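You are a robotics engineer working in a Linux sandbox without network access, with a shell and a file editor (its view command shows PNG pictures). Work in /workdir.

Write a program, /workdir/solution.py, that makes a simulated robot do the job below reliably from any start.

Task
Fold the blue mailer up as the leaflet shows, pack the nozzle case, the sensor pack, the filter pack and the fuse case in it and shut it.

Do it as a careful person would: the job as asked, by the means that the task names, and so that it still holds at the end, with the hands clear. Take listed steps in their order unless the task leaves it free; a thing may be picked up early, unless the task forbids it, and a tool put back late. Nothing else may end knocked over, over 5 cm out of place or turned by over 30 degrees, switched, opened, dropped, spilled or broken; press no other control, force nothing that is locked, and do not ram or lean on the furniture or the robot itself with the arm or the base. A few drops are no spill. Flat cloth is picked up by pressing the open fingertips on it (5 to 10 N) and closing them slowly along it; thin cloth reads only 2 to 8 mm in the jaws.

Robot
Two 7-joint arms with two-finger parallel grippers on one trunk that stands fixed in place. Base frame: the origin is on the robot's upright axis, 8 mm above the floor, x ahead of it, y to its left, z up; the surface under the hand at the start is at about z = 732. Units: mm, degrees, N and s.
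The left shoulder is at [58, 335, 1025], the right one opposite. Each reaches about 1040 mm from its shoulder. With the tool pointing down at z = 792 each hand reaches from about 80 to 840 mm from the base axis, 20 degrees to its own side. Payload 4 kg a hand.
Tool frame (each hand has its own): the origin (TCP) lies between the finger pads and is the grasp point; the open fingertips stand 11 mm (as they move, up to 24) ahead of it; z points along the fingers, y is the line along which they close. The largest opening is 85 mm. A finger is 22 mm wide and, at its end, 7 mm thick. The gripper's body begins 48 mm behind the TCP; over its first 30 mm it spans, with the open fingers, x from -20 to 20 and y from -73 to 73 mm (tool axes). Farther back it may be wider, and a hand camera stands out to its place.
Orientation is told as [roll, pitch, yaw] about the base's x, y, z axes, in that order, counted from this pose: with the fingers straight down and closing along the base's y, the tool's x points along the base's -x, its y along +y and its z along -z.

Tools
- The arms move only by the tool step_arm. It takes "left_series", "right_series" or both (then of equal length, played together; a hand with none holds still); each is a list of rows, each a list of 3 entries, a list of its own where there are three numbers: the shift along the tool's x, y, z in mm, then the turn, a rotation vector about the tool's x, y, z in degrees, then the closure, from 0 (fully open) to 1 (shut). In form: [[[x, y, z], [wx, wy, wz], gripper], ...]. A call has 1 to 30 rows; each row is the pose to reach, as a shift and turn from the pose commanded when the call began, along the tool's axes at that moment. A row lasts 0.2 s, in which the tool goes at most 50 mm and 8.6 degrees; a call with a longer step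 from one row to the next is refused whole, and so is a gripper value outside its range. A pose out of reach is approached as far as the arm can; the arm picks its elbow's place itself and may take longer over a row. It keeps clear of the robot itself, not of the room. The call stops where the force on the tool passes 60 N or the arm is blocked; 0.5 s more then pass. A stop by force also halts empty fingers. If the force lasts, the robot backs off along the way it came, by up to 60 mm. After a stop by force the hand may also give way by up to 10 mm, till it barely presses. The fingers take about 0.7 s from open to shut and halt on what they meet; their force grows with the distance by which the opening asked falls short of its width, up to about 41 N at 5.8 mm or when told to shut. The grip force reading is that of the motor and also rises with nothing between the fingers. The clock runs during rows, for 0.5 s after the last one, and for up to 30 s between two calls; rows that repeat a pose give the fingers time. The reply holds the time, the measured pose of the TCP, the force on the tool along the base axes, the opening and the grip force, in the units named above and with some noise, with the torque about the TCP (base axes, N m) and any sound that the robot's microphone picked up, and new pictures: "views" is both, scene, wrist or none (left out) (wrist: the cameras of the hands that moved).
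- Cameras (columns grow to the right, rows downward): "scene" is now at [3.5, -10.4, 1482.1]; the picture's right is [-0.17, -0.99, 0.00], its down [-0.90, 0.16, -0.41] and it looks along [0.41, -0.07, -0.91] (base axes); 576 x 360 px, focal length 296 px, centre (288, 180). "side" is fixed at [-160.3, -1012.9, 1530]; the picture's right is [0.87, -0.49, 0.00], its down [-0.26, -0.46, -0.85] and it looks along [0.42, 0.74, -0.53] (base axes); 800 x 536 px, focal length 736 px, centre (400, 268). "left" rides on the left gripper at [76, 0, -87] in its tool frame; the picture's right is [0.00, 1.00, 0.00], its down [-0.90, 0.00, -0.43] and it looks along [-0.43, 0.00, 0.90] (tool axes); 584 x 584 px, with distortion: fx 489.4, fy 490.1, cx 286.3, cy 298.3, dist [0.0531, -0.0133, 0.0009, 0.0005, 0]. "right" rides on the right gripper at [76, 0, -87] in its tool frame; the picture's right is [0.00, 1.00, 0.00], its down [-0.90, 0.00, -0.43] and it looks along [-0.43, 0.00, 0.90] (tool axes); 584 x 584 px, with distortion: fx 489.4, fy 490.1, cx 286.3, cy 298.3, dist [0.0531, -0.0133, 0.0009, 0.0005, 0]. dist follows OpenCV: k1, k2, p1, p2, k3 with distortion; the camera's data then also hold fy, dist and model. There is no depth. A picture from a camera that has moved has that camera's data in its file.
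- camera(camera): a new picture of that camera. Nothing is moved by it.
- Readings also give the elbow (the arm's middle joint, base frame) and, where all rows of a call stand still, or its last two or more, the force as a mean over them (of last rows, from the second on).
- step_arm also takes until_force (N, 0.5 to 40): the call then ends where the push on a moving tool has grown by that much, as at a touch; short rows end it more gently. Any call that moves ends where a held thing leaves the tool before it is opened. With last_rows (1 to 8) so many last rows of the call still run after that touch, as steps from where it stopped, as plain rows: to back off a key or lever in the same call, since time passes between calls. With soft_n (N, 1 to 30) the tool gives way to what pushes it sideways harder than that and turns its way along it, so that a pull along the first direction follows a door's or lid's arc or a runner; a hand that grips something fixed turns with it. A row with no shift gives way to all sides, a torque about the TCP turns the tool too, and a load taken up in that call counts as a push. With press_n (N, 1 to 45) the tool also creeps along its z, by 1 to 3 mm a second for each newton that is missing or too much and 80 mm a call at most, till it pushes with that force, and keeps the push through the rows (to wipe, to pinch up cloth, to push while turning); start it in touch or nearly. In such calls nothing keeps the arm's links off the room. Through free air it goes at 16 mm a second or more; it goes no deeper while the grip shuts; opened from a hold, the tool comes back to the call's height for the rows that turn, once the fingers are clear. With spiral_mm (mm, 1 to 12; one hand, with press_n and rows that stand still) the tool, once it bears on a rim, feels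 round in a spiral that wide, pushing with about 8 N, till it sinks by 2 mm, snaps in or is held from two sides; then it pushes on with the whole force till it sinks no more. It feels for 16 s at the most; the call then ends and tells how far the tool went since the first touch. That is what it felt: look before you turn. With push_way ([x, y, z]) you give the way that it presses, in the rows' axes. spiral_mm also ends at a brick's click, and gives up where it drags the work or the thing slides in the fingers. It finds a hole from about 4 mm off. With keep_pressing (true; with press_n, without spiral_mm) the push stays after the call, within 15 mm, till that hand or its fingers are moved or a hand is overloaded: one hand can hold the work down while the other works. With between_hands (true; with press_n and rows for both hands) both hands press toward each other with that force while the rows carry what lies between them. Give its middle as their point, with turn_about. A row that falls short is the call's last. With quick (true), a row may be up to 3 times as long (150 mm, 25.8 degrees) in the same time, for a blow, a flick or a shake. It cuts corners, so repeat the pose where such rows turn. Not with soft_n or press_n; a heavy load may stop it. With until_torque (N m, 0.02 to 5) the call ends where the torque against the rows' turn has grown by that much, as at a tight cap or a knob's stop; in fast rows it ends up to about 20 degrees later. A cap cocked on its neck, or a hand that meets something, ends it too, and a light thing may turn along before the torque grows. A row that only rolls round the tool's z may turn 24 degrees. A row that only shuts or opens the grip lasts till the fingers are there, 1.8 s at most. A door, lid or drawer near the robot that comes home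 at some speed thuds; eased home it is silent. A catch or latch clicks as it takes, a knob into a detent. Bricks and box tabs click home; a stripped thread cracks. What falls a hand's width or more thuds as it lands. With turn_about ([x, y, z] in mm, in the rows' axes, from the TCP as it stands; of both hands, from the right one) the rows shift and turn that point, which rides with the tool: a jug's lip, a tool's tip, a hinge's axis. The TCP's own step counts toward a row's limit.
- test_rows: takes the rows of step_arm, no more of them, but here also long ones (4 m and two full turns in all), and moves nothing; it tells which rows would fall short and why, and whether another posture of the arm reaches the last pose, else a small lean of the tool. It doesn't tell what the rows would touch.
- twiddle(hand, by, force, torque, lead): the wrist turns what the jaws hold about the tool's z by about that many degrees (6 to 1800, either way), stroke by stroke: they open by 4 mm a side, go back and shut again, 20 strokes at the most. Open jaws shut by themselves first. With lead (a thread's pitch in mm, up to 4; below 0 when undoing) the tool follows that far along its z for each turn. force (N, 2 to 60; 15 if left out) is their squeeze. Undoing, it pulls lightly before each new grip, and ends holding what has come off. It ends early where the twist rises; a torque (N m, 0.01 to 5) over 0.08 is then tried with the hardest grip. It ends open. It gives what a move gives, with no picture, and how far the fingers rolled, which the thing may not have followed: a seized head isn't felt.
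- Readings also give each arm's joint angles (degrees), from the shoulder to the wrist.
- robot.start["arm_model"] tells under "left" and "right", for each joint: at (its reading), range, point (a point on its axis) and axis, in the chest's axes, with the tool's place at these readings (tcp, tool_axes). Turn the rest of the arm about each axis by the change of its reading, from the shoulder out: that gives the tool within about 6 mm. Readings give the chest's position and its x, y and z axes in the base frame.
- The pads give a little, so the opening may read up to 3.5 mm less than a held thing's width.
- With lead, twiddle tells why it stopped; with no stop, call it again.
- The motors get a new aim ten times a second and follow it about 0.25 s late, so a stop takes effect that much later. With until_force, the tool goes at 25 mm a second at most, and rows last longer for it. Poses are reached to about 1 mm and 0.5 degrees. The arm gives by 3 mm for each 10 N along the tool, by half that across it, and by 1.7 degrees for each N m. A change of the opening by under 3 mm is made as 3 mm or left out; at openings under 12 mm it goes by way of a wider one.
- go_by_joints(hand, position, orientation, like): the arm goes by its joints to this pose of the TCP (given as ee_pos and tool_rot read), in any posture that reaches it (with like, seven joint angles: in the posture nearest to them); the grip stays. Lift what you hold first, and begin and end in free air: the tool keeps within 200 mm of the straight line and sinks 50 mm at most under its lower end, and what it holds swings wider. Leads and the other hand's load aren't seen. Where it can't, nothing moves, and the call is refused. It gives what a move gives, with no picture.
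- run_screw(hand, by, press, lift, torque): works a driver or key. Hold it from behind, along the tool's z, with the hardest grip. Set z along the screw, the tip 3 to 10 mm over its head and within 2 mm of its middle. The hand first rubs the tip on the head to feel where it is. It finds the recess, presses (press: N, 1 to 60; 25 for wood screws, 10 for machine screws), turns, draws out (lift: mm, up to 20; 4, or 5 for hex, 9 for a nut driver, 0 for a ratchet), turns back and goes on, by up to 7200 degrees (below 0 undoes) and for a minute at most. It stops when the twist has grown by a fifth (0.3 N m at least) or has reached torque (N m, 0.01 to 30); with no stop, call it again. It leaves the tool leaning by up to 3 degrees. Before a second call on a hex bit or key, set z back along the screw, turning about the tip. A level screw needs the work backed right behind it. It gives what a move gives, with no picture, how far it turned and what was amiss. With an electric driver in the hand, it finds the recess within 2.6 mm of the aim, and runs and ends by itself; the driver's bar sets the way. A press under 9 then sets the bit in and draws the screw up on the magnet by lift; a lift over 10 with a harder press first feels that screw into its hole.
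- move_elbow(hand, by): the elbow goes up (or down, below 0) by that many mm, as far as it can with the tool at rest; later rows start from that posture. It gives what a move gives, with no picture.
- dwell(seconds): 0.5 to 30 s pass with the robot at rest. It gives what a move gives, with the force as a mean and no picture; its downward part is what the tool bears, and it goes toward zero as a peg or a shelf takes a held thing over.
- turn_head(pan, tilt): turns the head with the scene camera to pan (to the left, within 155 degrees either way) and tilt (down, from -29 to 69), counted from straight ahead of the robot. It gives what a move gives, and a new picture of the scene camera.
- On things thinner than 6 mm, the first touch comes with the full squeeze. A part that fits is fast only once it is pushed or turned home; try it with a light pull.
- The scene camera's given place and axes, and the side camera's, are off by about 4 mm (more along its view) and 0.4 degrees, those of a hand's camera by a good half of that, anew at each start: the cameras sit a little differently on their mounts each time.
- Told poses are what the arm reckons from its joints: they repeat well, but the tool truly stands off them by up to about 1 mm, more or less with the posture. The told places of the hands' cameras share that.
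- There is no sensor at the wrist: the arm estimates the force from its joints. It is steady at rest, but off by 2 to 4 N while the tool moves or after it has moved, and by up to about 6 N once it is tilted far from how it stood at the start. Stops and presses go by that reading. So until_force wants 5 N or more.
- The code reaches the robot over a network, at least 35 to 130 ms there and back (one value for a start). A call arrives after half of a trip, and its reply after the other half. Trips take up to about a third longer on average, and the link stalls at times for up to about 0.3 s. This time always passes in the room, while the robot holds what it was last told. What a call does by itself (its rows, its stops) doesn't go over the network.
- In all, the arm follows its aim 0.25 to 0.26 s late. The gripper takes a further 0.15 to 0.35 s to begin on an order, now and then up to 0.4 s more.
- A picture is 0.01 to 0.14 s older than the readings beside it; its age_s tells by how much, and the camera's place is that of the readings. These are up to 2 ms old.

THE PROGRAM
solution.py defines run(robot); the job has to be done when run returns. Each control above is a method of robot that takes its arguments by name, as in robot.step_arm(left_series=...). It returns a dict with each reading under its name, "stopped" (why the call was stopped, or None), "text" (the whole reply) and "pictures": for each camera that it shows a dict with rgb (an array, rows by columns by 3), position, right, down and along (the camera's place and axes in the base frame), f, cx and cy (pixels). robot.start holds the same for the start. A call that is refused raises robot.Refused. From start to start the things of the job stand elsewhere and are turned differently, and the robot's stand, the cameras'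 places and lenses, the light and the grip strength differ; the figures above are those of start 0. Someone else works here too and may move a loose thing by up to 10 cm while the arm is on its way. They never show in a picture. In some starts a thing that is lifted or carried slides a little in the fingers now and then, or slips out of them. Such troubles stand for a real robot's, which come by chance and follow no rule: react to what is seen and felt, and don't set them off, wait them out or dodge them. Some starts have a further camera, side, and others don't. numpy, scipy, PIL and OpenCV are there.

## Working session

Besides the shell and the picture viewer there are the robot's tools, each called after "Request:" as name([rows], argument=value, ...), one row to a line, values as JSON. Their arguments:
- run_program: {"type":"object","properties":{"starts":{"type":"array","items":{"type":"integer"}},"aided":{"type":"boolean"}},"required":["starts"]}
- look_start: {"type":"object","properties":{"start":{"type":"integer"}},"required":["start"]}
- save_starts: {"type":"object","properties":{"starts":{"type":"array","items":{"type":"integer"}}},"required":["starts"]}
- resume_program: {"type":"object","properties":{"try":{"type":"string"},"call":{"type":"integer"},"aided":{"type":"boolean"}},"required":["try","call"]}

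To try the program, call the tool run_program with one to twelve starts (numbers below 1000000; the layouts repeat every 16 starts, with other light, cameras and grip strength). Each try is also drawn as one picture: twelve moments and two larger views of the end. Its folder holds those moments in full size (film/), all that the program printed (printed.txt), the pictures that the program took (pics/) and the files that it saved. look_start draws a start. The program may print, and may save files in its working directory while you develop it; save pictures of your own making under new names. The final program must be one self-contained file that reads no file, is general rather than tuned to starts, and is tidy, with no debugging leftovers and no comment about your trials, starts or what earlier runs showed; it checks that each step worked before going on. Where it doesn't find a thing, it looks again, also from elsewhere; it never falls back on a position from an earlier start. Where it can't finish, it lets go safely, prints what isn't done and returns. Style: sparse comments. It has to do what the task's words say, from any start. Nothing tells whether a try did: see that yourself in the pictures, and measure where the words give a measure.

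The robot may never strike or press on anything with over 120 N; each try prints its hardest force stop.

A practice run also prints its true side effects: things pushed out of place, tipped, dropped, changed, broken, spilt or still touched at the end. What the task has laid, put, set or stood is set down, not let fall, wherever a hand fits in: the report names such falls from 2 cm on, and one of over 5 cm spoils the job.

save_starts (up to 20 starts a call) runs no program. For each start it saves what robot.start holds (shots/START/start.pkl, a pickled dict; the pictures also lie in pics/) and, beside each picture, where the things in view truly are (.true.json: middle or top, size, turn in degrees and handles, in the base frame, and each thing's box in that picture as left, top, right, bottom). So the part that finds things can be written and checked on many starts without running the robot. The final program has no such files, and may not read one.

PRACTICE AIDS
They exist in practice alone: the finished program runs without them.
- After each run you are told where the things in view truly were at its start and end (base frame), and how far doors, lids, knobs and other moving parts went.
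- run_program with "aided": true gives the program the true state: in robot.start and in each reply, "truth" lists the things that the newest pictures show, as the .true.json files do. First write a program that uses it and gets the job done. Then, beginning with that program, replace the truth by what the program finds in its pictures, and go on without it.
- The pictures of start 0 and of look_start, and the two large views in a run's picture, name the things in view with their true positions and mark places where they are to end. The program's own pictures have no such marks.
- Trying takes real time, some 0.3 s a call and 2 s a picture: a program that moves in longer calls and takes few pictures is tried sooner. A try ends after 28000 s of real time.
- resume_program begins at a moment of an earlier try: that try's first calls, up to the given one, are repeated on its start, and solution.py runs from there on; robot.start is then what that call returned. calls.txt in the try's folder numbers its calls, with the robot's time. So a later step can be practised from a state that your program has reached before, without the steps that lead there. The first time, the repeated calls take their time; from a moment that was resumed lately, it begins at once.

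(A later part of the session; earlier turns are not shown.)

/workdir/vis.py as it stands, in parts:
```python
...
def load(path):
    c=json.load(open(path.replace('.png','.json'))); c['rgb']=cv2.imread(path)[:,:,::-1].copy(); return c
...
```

```bash
cd /workdir && cat lib.py && cat dbg.py && cat e1.py && cat vis.py && cat mk.sh && ls runs | tail -5
```

```text
import numpy as np, cv2
from scipy.spatial.transform import Rotation as Rot

HANDS = ('left', 'right')
DOWN = np.diag([-1., 1., -1.])
X, Y, Z = np.eye(3)
LOWEST_BEARING = {'left': -215, 'right': -145}


def vec(*a):
    return np.array(a, float)


def unit(v):
    return np.asarray(v, float) / np.linalg.norm(v)


def turn(axis, deg):
    return Rot.from_rotvec(unit(axis) * deg, degrees=True).as_matrix()


def rotvec(R):
    return Rot.from_matrix(R).as_rotvec(degrees=True)


def tip_ahead(width):
    return 11 + np.sqrt(57.5 ** 2 - (width / 2 - 5.7) ** 2) - 44.2


class Pose:
    """A hand: the point between its fingertips, its axes and its opening."""

    def __init__(self, tip, R, w):
        self.tip, self.R, self.w = np.array(tip, float), R, float(w)

    @property
    def tcp(self):
        return self.tip - tip_ahead(self.w) * self.R[:, 2]

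    def moved(self, d):
        return Pose(self.tip + d, self.R, self.w)

    def opened(self, w):
        return Pose(self.tip, self.R, w)

    def turned(self, point, axis, deg):
        T = turn(axis, deg)
        return Pose(point + T @ (self.tip - point), T @ self.R, self.w)

    def angles(self, hand):
        """The lean as a level rotation vector, and the camera's bearing within the wrist's range."""
        z = self.R[:, 2]
        lean = np.cross(-Z, z)
        lean *= np.degrees(np.arccos(np.clip(-z[2], -1, 1))) / max(np.linalg.norm(lean), 1e-9)
        x = Rot.from_rotvec(-lean, degrees=True).apply(self.R[:, 0])
        low = LOWEST_BEARING[hand]
        return np.array([lean[0], lean[1], (np.degrees(np.arctan2(x[1], x[0])) - low) % 360 + low])

    def towards(self, other, t, hand):
        a = self.angles(hand) * (1 - t) + other.angles(hand) * t
        R = Rot.from_rotvec([a[0], a[1], 0], degrees=True).as_matrix() @ turn(Z, a[2] - 180) @ DOWN
        return Pose(self.tip + (other.tip - self.tip) * t, R, self.w + (other.w - self.w) * t)


class Arms:
    def __init__(self, robot):
        self.robot, self.last = robot, robot.start
        self.aim = {h: self.measured(h) for h in HANDS}
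        self.aim = {h: Pose(p.tip, p.R, min(p.w, 85)) for h, p in self.aim.items()}

    def measured(self, hand, w=None):
        R = Rot.from_euler('xyz', self.last[hand + '_tool_rot'], degrees=True).as_matrix() @ DOWN
        w = float(np.clip(self.last[hand + '_grip_width'], 0, 85)) if w is None else w
        return Pose(np.array(self.last[hand + '_ee_pos']) + tip_ahead(w) * R[:, 2], R, w)

    def force(self, hand):
        return np.array(self.last[hand + '_wrist_force'])

    def sync(self, *hands):
        for h in hands:
            self.aim[h] = self.measured(h, self.aim[h].w)

    def rows(self, hand, poses):
        a = self.aim[hand]
        return [[(a.R.T @ (p.tcp - a.tcp)).tolist(), rotvec(a.R.T @ p.R).tolist(),
                 float(np.clip(1 - p.w / 85, 0, 1))] for p in poses]

    def play(self, paths, **options):
        n = len(next(iter(paths.values())))
        for i in range(0, n, 30):
            series = {h + '_series': self.rows(h, p[i:i + 30]) for h, p in paths.items()}
            self.last = self.robot.step_arm(**series, **options)
            for h, p in paths.items():
                self.aim[h] = p[min(n, i + 30) - 1]
            if self.last['stopped']:
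                self.sync(*paths)
                break
        return self.last

    def go(self, speed=200, **kw):
        """Moves one or both hands through lists of poses, in step with each other."""
        ways = {h: kw.pop(h) for h in HANDS if h in kw}
        ways = {h: [self.aim[h]] + (w if isinstance(w, list) else [w]) for h, w in ways.items()}
        paths = {h: [] for h in ways}
        for k in range(1, max(map(len, ways.values()))):
            legs = {h: (w[min(k - 1, len(w) - 1)], w[min(k, len(w) - 1)]) for h, w in ways.items()}
            n = max(max(np.linalg.norm(b.tcp - a.tcp) / min(42, speed * 0.2),
                        np.linalg.norm(b.angles(h) - a.angles(h)) / 7, 1) for h, (a, b) in legs.items())
            n = int(np.ceil(n - 1e-6))
            for h, (a, b) in legs.items():
                paths[h] += [a.towards(b, (i + 1) / n, h) for i in range(n)]
        return self.play(paths, **kw)


class Frame:
    def __init__(self, origin, yaw):
        self.o, self.yaw, self.R = np.array(origin, float), yaw, turn(Z, yaw)

    def at(self, *p):
        return self.o + self.R @ vec(*p)

    def local(self, p):
        return self.R.T @ (p - self.o)

    def put(self, p):
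        return Pose(self.o + self.R @ p.tip, self.R @ p.R, p.w)


def grip_axes(camera_side, lean_x=0, lean_y=0):
    """Fingers down, the camera at the given bearing, then the wrist leant towards +x and +y."""
    return turn(X, -lean_y) @ turn(Y, lean_x) @ turn(Z, camera_side - 180) @ DOWN

# ---- dev helpers
def T(o):
    return {t['name'].replace('blue mailer ', ''): t for t in o.get('truth') or []}
SHORT={'left':'L','right':'R','front':'f','back':'b','wall':'W','ear':'E','outer':'o','inner':'i','top':'T','lid':'lid','wing':'wg','tuck':'tk','flap':''}
ONLY=None
def angs(o):
    t=T(o)
    s=' '.join('%s=%.0f'%(''.join(SHORT[w] for w in n.split()),v['now']) for n,v in sorted(t.items()) if 'now' in v and abs(v['now'])>0.6)
    m=t.get('blue mailer')
    return s+(' M%s y%.0f t%.0f'%(m['centre'],m['yaw'],m['tilt']) if m else '')
def true_frame(o):
    t=T(o); m=t['blue mailer']
    return Frame([m['centre'][0],m['centre'][1],m['foot_top_z'][0]],m['yaw'])
def rep(A,F,tag,hands=('left','right'),a=True):
    s=tag+' t=%.0f'%A.last['clock']
    for h in hands:
        m=A.measured(h)
        s+=' |%s %s w%.1f F%s'%(h[0],np.round(F.local(m.tip),1).tolist(),m.w,np.round(F.R.T@A.force(h),1).tolist())
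    print(s, 'STOP:'+str(A.last['stopped'])[8:50] if A.last['stopped'] else '', angs(A.last) if a else '')
    for l in A.last['text'].split('\n'):
        if not (l.startswith(('left_','right_','clock','chest','head pan')) or 'joints allow' in l or l.startswith('stopped')): print('    >>',l[:200])
def snap(A,cam='scene'):
    o=A.robot.camera(camera=cam); return o

def look_pose(cam_pos,target,right,w=85):
    a=unit(np.array(target,float)-cam_pos)
    r=np.array(right,float);r=unit(r-a*(a@r))
    C=np.array([r,np.cross(a,r),a]).T
    Ct=np.array([[0,1,0],[-0.9026,0,-0.4305],[-0.4305,0,0.9026]]).T
    R=Rot.from_matrix(C@Ct.T).as_matrix()
    return Pose(np.array(cam_pos)-R@vec(76,0,-87)+tip_ahead(w)*R[:,2],R,w)
def run(robot):
    A=Arms(robot); F=true_frame(robot.start); P=lambda x,y,z,R,w=0:F.put(Pose([x,y,z],R,w))
    RL=grip_axes(0,-25,0); RR=grip_axes(90,3,0)
    w=60
    yv=RR[:,1]*np.sign(RR[0,1])
    def Q(x,z,w=60,y=-80): return F.put(Pose(vec(x,y,z)-yv*w/2,RR,w))
    def me(): return F.local(A.measured('right',w).tip)+yv*w/2
    A.go(left=P(-30,-62,150,RL,85),right=Q(153,150))
    A.sync('left','right')
    A.go(left=P(-30,-62,9,RL,85))
    A.go(left=[P(-30,-62,9,RL,85)]*8,press_n=20,keep_pressing=True,push_way=(A.aim['left'].R.T@-Z).tolist())
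    A.go(right=[Q(153,8)])
    A.go(speed=10,right=Q(153,-8),until_force=5); z0=me()[2]; s=''
    for x in np.arange(150,140,-1.):
        A.go(speed=5,right=[Q(x,z0-.3)]*2); m=me(); f=F.R.T@A.force('right')
        if f[0]>6.5 or m[2]-z0>1.2: break
    L=53
    def edge(a,sink=0):
        c=(148-x)+1; a=np.radians(a); return Q(95+(L-c+1)*np.cos(a),z0+(L-c+1)*np.sin(a)-sink)
    now=lambda:T(A.last).get('right front ear',{}).get('now',-99)
    A.go(speed=20,right=[edge(a) for a in range(4,41,4)]); n=now()
    A.go(right=[Q(155,35),Q(155,3)]); s='%.1f->%.1f'%(n,now())
    if now()<3: print(s); return
    def face(a,r=44):
        if a<=90: a=np.radians(a); return Q(95+53*np.cos(a)+1*np.sin(a),max(2,min(53*np.sin(a)-4-6*np.sin(a),43)))
        a=np.radians(a); return Q(95+r*np.cos(a)+1*np.sin(a),1+r*np.sin(a)-1*np.cos(a))
    for top in (60,90,120,145):
        A.go(speed=80,right=[face(a) for a in range(max(10,int(now())//5*5-10),top+1,5)]); n=now()
        A.go(speed=80,right=[face(a) for a in range(top,int(top*.7-25),-5)])
        s+='  %.1f->%.1f'%(n,now())
    print(s)
import numpy as np, cv2, json
def load(path):
    c=json.load(open(path.replace('.png','.json'))); c['rgb']=cv2.imread(path)[:,:,::-1].copy(); return c
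def project(c,P):
    P=np.asarray(P,float)-np.array(c['position'])
    z=P@np.array(c['along']); x=P@np.array(c['right'])/z; y=P@np.array(c['down'])/z
    if 'dist' in c:
        k1,k2,p1,p2,k3=c['dist']; r2=x*x+y*y; r2c=np.minimum(r2,1.5); f=1+k1*r2c+k2*r2c**2+k3*r2c**3
        x,y=x*f+2*p1*x*y+p2*(r2+2*x*x), y*f+p1*(r2+2*y*y)+2*p2*x*y
    return np.stack([c['cx']+c['f']*x,c['cy']+c.get('fy',c['f'])*y],-1),z
def ortho(c,o,ex,ey,xr,yr,s):
    xs=np.arange(xr[0],xr[1],1/s); ys=np.arange(yr[1],yr[0],-1/s)
    P=np.array(o)+xs[None,:,None]*np.array(ex)+ys[:,None,None]*np.array(ey)
    uv,z=project(c,P); uv[z<=0]=-10
    return cv2.remap(c['rgb'],uv[...,0].astype('f4'),uv[...,1].astype('f4'),cv2.INTER_CUBIC),uv
#!/bin/bash
cat lib.py dbg.py "$@" > solution.py
014_start11
015_start14
016_start14
016_start27
016_start6
```

View /workdir/start0/pics/000_scene.png

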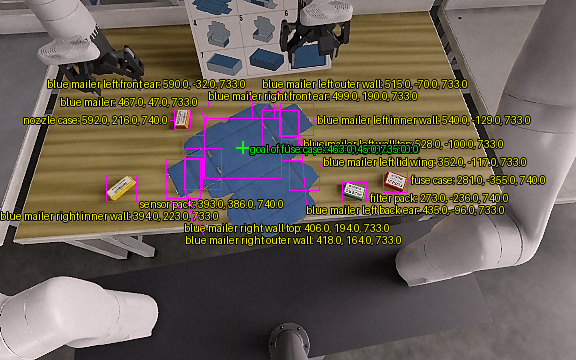

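View /workdir/start0/pics/000_side.png

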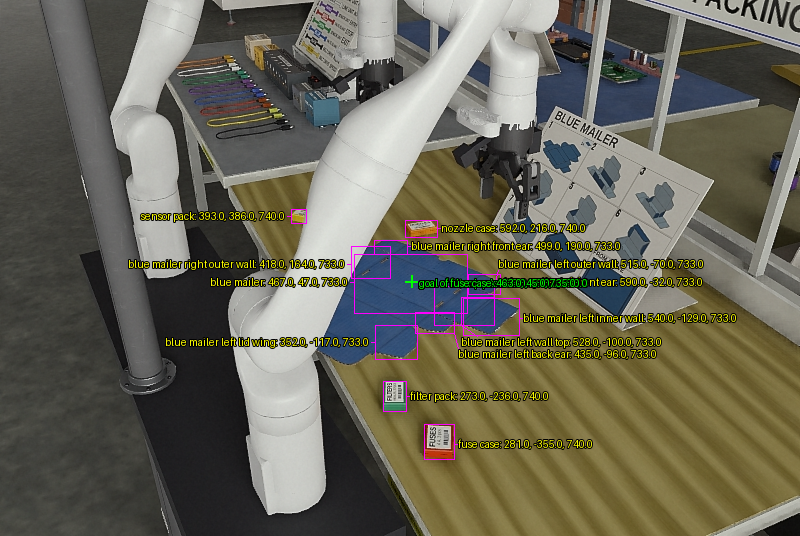

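View /workdir/v/blank_raw.png

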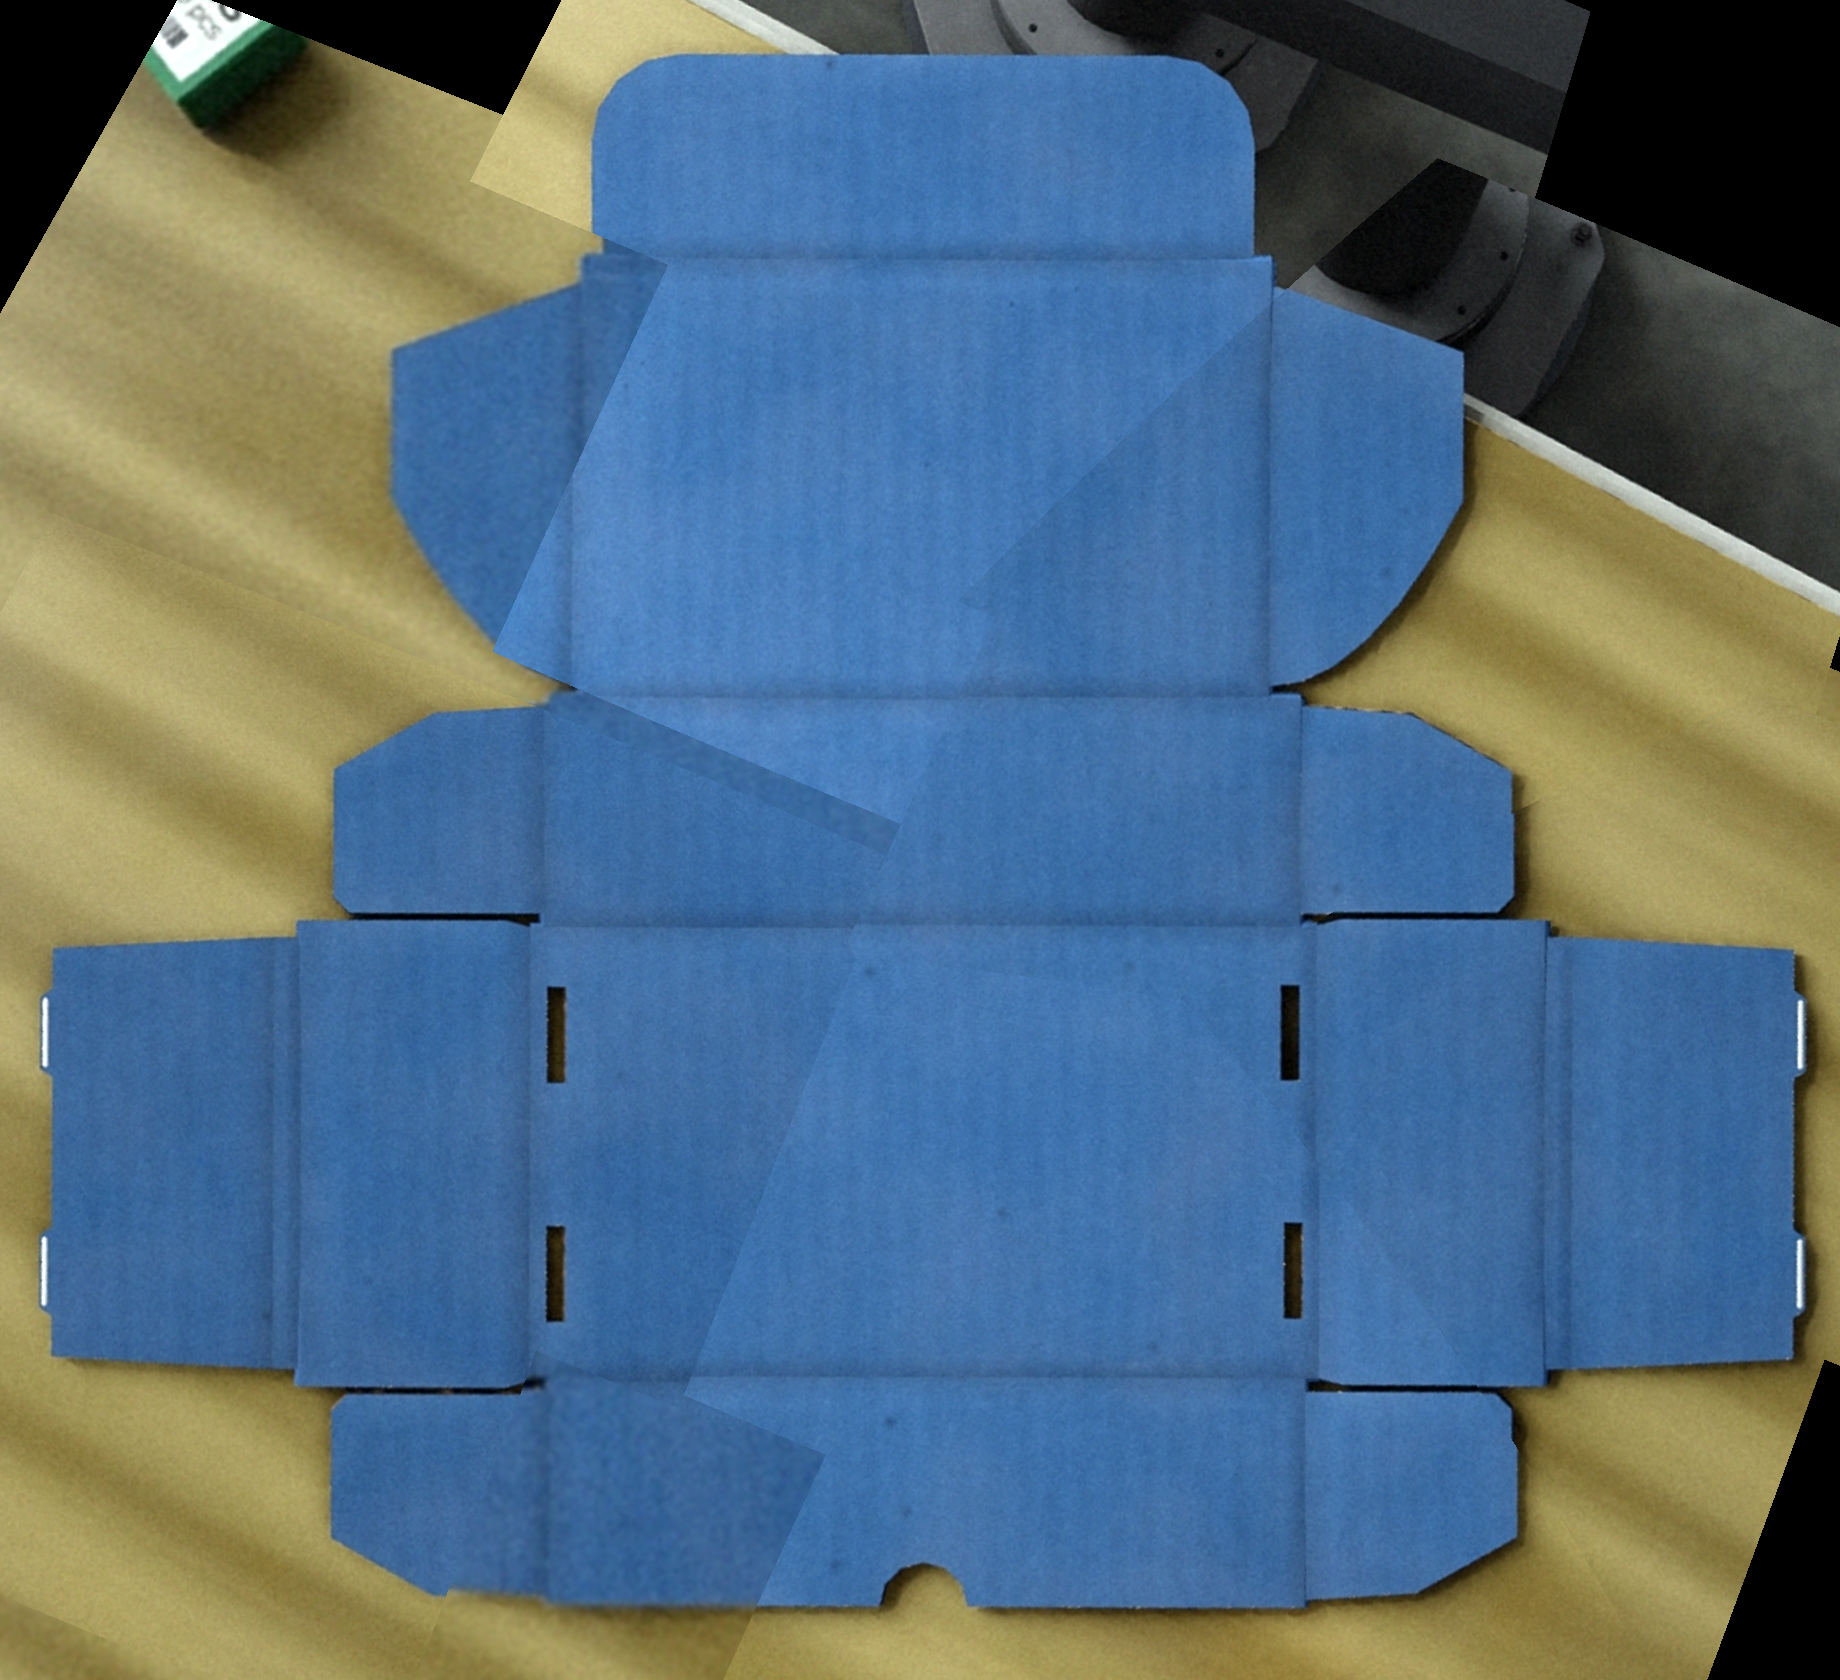

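```bash
cd /workdir && ls v && cat tr.py && python3 -c "
import pickle,json
s=pickle.load(open('shots/0/start.pkl','rb'))
print(s.keys())
import glob
for f in sorted(glob.glob('shots/0/pics/*true.json'))[:1]:
    for t in json.load(open(f)): print(t)
"; nproc; free -g; python3 -c "import mujoco" ; pip list 2>/dev/null | head -50
```

```text
a.png
blank_raw.png
scenes0.png
scenes1.png
import json,glob,sys
for i in range(16):
    T={}
    for f in glob.glob(f'shots/{i}/pics/*.true.json'):
        for t in json.load(open(f))['things']: T[t['name']]=t
    print('---',i, [f.split('_')[-1] for f in glob.glob(f'shots/{i}/pics/*.png')])
    for n,t in T.items():
        if 'size' in t: print('  ',n,t.get('centre',t.get('top')),t['size'],t['yaw'],t.get('tilt'))
    print('   parts:', sorted(n.replace('blue mailer ','') for n,t in T.items() if 'size' not in t))
dict_keys(['stopped', 'text', 'clock', 'left_ee_pos', 'left_tool_rot', 'left_wrist_force', 'left_ft_torque', 'left_grip_width', 'left_grasp_force', 'left_joint angles', 'left_elbow', 'right_ee_pos', 'right_tool_rot', 'right_wrist_force', 'right_ft_torque', 'right_grip_width', 'right_grasp_force', 'right_joint angles', 'right_elbow', 'chest position', 'chest axes', 'head pan, tilt', 'pictures', 'arm_model'])
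time_s
things
2
               total        used        free      shared  buff/cache   available
Mem:               3           0           3           0           0           3
Swap:              0           0           0
```

```bash
cd /workdir && python3 -c "
import json,glob
for f in sorted(glob.glob('shots/0/pics/*true.json')):
    print(f)
    for t in json.load(open(f))['things']: print('  ',t)
    break
"; python3 tr.py | grep -v parts | head -100; python3 -c "import numpy,scipy,cv2;print(numpy.__version__,scipy.__version__,cv2.__version__)"; which gcc g++ cc; python3 -V
```

```text
shots/0/pics/000_left.true.json
   {'name': 'blue mailer', 'centre': [467.0, 47.0, 733.0], 'size': [196.0, 113.0, 3.0], 'yaw': 112.0, 'tilt': 0, 'foot_top_z': [732.0, 735.0], 'box': [-18, -6, 89, 171]}
   {'name': 'nozzle case', 'centre': [592.0, 216.0, 740.0], 'size': [62.0, 36.0, 16.0], 'yaw': -11.0, 'tilt': 0, 'foot_top_z': [732.0, 748.0], 'box': [162, 242, 225, 337]}
   {'name': 'blue mailer inside', 'top': [463.0, 45.0, 735.0], 'size': [152.0, 86.0], 'yaw': 112.0}
   {'name': 'sensor pack', 'centre': [393.0, 386.0, 740.0], 'size': [72.0, 28.0, 17.0], 'yaw': 128.0, 'tilt': 0, 'foot_top_z': [732.0, 749.0], 'box': [423, -4, 466, 17]}
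   {'name': 'filter pack', 'centre': [273.0, -236.0, 740.0], 'size': [56.0, 36.0, 16.0], 'yaw': 61.0, 'tilt': 0, 'foot_top_z': [732.0, 748.0]}
   {'name': 'fuse case', 'centre': [281.0, -355.0, 740.0], 'size': [54.0, 42.0, 16.0], 'yaw': 57.0, 'tilt': 0, 'foot_top_z': [732.0, 748.0]}
   {'name': 'blue mailer left inner wall', 'centre': [540.0, -129.0, 733.0], 'handles': [[547.0, -147.0, 733.0]], 'moves': 'turns', 'axis': [-0.92, -0.38, 0.0], 'pivot': [529.0, -103.0, 733.0], 'now': 0.0, 'shut_open': [90.0, 0.0]}
   {'name': 'blue mailer right front ear', 'centre': [499.0, 190.0, 733.0], 'handles': [[487.0, 206.0, 733.0]], 'moves': 'turns', 'axis': [0.92, 0.38, 0.0], 'pivot': [510.0, 167.0, 733.0], 'now': -0.0, 'shut_open': [90.0, 0.0], 'box': [85, 99, 189, 208]}
   {'name': 'blue mailer left wall top', 'centre': [528.0, -100.0, 733.0], 'moves': 'turns', 'axis': [-0.92, -0.38, 0.0], 'pivot': [526.0, -97.0, 733.0], 'now': 0.0, 'shut_open': [90.0, 0.0]}
   {'name': 'blue mailer left outer wall', 'centre': [515.0, -70.0, 733.0], 'moves': 'turns', 'axis': [-0.92, -0.38, 0.0], 'pivot': [504.0, -44.0, 733.0], 'now': -0.0, 'shut_open': [90.0, 0.0]}
   {'name': 'blue mailer left back ear', 'centre': [435.0, -96.0, 733.0], 'handles': [[446.0, -112.0, 733.0]], 'moves': 'turns', 'axis': [-0.92, -0.38, 0.0], 'pivot': [424.0, -73.0, 733.0], 'now': 0.0, 'shut_open': [90.0, 0.0]}
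   {'name': 'blue mailer right inner wall', 'centre': [394.0, 223.0, 733.0], 'handles': [[387.0, 241.0, 733.0]], 'moves': 'turns', 'axis': [0.92, 0.38, 0.0], 'pivot': [405.0, 197.0, 733.0], 'now': 0.0, 'shut_open': [90.0, 0.0], 'box': [140, -3, 260, 77]}
   {'name': 'blue mailer right wall top', 'centre': [406.0, 194.0, 733.0], 'moves': 'turns', 'axis': [0.92, 0.38, 0.0], 'pivot': [408.0, 191.0, 733.0], 'now': 0.0, 'shut_open': [90.0, 0.0], 'box': [127, -3, 176, 81]}
   {'name': 'blue mailer right outer wall', 'centre': [418.0, 164.0, 733.0], 'moves': 'turns', 'axis': [0.92, 0.38, 0.0], 'pivot': [429.0, 138.0, 733.0], 'now': -0.0, 'shut_open': [90.0, 0.0], 'box': [14, -5, 173, 125]}
   {'name': 'blue mailer left front ear', 'centre': [590.0, -32.0, 733.0], 'handles': [[594.0, -51.0, 733.0]], 'moves': 'turns', 'axis': [-0.92, -0.38, 0.0], 'pivot': [582.0, -8.0, 733.0], 'now': -0.0, 'shut_open': [90.0, 0.0]}
   {'name': 'blue mailer left lid wing', 'centre': [352.0, -117.0, 733.0], 'handles': [[348.0, -140.0, 733.0]], 'moves': 'turns', 'axis': [-0.92, -0.38, 0.0], 'pivot': [346.0, -97.0, 733.0], 'now': 0.0, 'shut_open': [90.0, 0.0]}
--- 0 ['scene.png', 'left.png', 'right.png', 'side.png']
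   blue mailer [467.0, 47.0, 733.0] [196.0, 113.0, 3.0] 112.0 0
   nozzle case [592.0, 216.0, 740.0] [62.0, 36.0, 16.0] -11.0 0
   blue mailer inside [463.0, 45.0, 735.0] [152.0, 86.0] 112.0 None
   sensor pack [393.0, 386.0, 740.0] [72.0, 28.0, 17.0] 128.0 0
   filter pack [273.0, -236.0, 740.0] [56.0, 36.0, 16.0] 61.0 0
   fuse case [281.0, -355.0, 740.0] [54.0, 42.0, 16.0] 57.0 0
--- 1 ['scene.png', 'left.png', 'right.png', 'side.png']
   blue mailer [376.0, -106.0, 743.0] [196.0, 113.0, 3.0] -56.0 0
   nozzle case [346.0, 289.0, 749.0] [62.0, 36.0, 16.0] -134.0 0
   blue mailer inside [380.0, -104.0, 744.0] [152.0, 86.0] -56.0 None
   sensor pack [596.0, 182.0, 750.0] [72.0, 28.0, 17.0] -180.0 0
   filter pack [285.0, -460.0, 749.0] [56.0, 36.0, 16.0] 57.0 0
   fuse case [288.0, -335.0, 749.0] [54.0, 42.0, 16.0] 86.0 0
--- 2 ['scene.png', 'left.png', 'right.png', 'side.png']
   blue mailer [360.0, 19.0, 739.0] [196.0, 113.0, 3.0] -87.0 0
   nozzle case [252.0, 238.0, 746.0] [62.0, 36.0, 16.0] 107.0 0
   blue mailer inside [364.0, 19.0, 741.0] [152.0, 86.0] -87.0 None
   sensor pack [412.0, 265.0, 746.0] [72.0, 28.0, 17.0] -176.0 0
   filter pack [374.0, -448.0, 746.0] [56.0, 36.0, 16.0] 138.0 0
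   fuse case [668.0, -231.0, 746.0] [54.0, 42.0, 16.0] -166.0 0
--- 3 ['scene.png', 'left.png', 'right.png', 'side.png']
   blue mailer [442.0, 14.0, 738.0] [196.0, 113.0, 3.0] -126.0 0
   nozzle case [497.0, 453.0, 744.0] [62.0, 36.0, 16.0] 24.0 0
   blue mailer inside [445.0, 11.0, 739.0] [152.0, 86.0] -126.0 None
   sensor pack [363.0, 446.0, 745.0] [72.0, 28.0, 17.0] 120.0 0
   filter pack [439.0, -247.0, 744.0] [56.0, 36.0, 16.0] 44.0 0
   fuse case [536.0, -302.0, 744.0] [54.0, 42.0, 16.0] -31.0 0
--- 4 ['scene.png', 'left.png', 'right.png', 'side.png']
   blue mailer [511.0, 222.0, 735.0] [196.0, 113.0, 3.0] -174.0 0
   nozzle case [335.0, 392.0, 742.0] [62.0, 36.0, 16.0] 86.0 0
   blue mailer inside [512.0, 218.0, 737.0] [152.0, 86.0] -174.0 None
   sensor pack [400.0, 384.0, 742.0] [72.0, 28.0, 17.0] -79.0 0
   filter pack [336.0, 89.0, 742.0] [56.0, 36.0, 16.0] -86.0 0
   fuse case [372.0, -98.0, 742.0] [54.0, 42.0, 16.0] 74.0 0
--- 5 ['scene.png', 'left.png', 'right.png', 'side.png']
   blue mailer [493.0, -25.0, 734.0] [196.0, 113.0, 3.0] -164.0 0
   nozzle case [458.0, 253.0, 741.0] [62.0, 36.0, 16.0] -128.0 0
   blue mailer inside [494.0, -29.0, 736.0] [152.0, 86.0] -164.0 None
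   sensor pack [649.0, 223.0, 741.0] [72.0, 28.0, 17.0] -52.0 0
   filter pack [301.0, -286.0, 741.0] [56.0, 36.0, 16.0] 159.0 0
   fuse case [507.0, -384.0, 741.0] [54.0, 42.0, 16.0] -22.0 0
--- 6 ['scene.png', 'left.png', 'right.png', 'side.png']
   blue mailer [467.0, -77.0, 749.0] [196.0, 113.0, 3.0] -80.0 0
   nozzle case [408.0, 214.0, 755.0] [62.0, 36.0, 16.0] 73.0 0
   blue mailer inside [471.0, -76.0, 750.0] [152.0, 86.0] -80.0 None
   sensor pack [508.0, 181.0, 756.0] [72.0, 28.0, 17.0] 95.0 0
   filter pack [337.0, -460.0, 755.0] [56.0, 36.0, 16.0] -88.0 0
   fuse case [543.0, -375.0, 755.0] [54.0, 42.0, 16.0] -143.0 0
--- 7 ['scene.png', 'left.png', 'right.png', 'side.png']
   blue mailer [430.0, -36.0, 740.0] [196.0, 113.0, 3.0] -120.0 0
   nozzle case [390.0, 212.0, 746.0] [62.0, 36.0, 16.0] 78.0 0
   blue mailer inside [434.0, -38.0, 741.0] [152.0, 86.0] -120.0 None
   sensor pack [555.0, 188.0, 747.0] [72.0, 28.0, 17.0] -166.0 0
   filter pack [361.0, -426.0, 746.0] [56.0, 36.0, 16.0] 179.0 0
   fuse case [363.0, -313.0, 746.0] [54.0, 42.0, 16.0] -44.0 0
--- 8 ['scene.png', 'left.png', 'right.png', 'side.png']
   blue mailer [613.0, -193.0, 745.0] [196.0, 113.0, 3.0] 84.0 0
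   nozzle case [374.0, 267.0, 751.0] [62.0, 36.0, 16.0] -135.0 0
   blue mailer inside [609.0, -193.0, 746.0] [152.0, 86.0] 84.0 None
   sensor pack [479.0, 301.0, 752.0] [72.0, 28.0, 17.0] 118.0 0
   filter pack [330.0, -300.0, 751.0] [56.0, 36.0, 16.0] -45.0 0
   fuse case [393.0, -434.0, 751.0] [54.0, 42.0, 16.0] 176.0 0
--- 9 ['scene.png', 'left.png', 'right.png', 'side.png']
   blue mailer [543.0, 7.0, 732.0] [196.0, 113.0, 3.0] -54.0 0
   nozzle case [592.0, 297.0, 739.0] [62.0, 36.0, 16.0] 178.0 0
   blue mailer inside [546.0, 10.0, 734.0] [152.0, 86.0] -54.0 None
   sensor pack [718.0, 265.0, 739.0] [72.0, 28.0, 17.0] 85.0 0
   filter pack [754.0, -191.0, 739.0] [56.0, 36.0, 16.0] 102.0 0
   fuse case [621.0, -326.0, 739.0] [54.0, 42.0, 16.0] -72.0 0
--- 10 ['scene.png', 'left.png', 'right.png', 'side.png']
   blue mailer [538.0, 18.0, 741.0] [196.0, 113.0, 3.0] -175.0 0
   nozzle case [432.0, 307.0, 748.0] [62.0, 36.0, 16.0] 39.0 0
   blue mailer inside [538.0, 14.0, 743.0] [152.0, 86.0] -175.0 None
   sensor pack [598.0, 303.0, 748.0] [72.0, 28.0, 17.0] -131.0 0
   filter pack [379.0, -230.0, 748.0] [56.0, 36.0, 16.0] 130.0 0
   fuse case [552.0, -352.0, 748.0] [54.0, 42.0, 16.0] 171.0 0
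--- 11 ['scene.png', 'left.png', 'right.png', 'side.png']
   blue mailer [450.0, -12.0, 733.0] [196.0, 113.0, 3.0] -85.0 0
   nozzle case [554.0, 310.0, 740.0] [62.0, 36.0, 16.0] 117.0 0
   blue mailer inside [454.0, -12.0, 735.0] [152.0, 86.0] -85.0 None
   sensor pack [669.0, 152.0, 740.0] [72.0, 28.0, 17.0] 82.0 0
   filter pack [373.0, -278.0, 740.0] [56.0, 36.0, 16.0] 125.0 0
   fuse case [466.0, -384.0, 740.0] [54.0, 42.0, 16.0] 49.0 0
--- 12 ['scene.png', 'left.png', 'right.png', 'side.png']
   blue mailer [523.0, 98.0, 734.0] [196.0, 113.0, 3.0] 107.0 0
   nozzle case [352.0, 352.0, 741.0] [62.0, 36.0, 16.0] 169.0 0
   blue mailer inside [520.0, 96.0, 736.0] [152.0, 86.0] 107.0 None
   sensor pack [491.0, 456.0, 741.0] [72.0, 28.0, 17.0] 135.0 0
   filter pack [368.0, -182.0, 741.0] [56.0, 36.0, 16.0] -10.0 0
   fuse case [450.0, -196.0, 741.0] [54.0, 42.0, 16.0] -168.0 0
--- 13 ['scene.png', 'left.png', 'right.png', 'side.png']
   blue mailer [507.0, 91.0, 738.0] [196.0, 113.0, 3.0] -179.0 0
   nozzle case [687.0, 251.0, 745.0] [62.0, 36.0, 16.0] -117.0 0
   blue mailer inside [507.0, 87.0, 740.0] [152.0, 86.0] -179.0 None
   sensor pack [491.0, 280.0, 745.0] [72.0, 28.0, 17.0] -47.0 0
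   filter pack [645.0, -293.0, 745.0] [56.0, 36.0, 16.0] -80.0 0
   fuse case [362.0, -270.0, 745.0] [54.0, 42.0, 16.0] 20.0 0
--- 14 ['scene.png', 'left.png', 'right.png', 'side.png']
   blue mailer [544.0, 34.0, 748.0] [196.0, 113.0, 3.0] -101.0 0
2.3.5 1.16.1 4.12.0
Python 3.13.15which: no gcc in (/usr/local/sbin:/usr/local/bin:/usr/sbin:/usr/bin:/sbin:/bin)
which: no g++ in (/usr/local/sbin:/usr/local/bin:/usr/sbin:/usr/bin:/sbin:/bin)
which: no cc in (/usr/local/sbin:/usr/local/bin:/usr/sbin:/usr/bin:/sbin:/bin)
```

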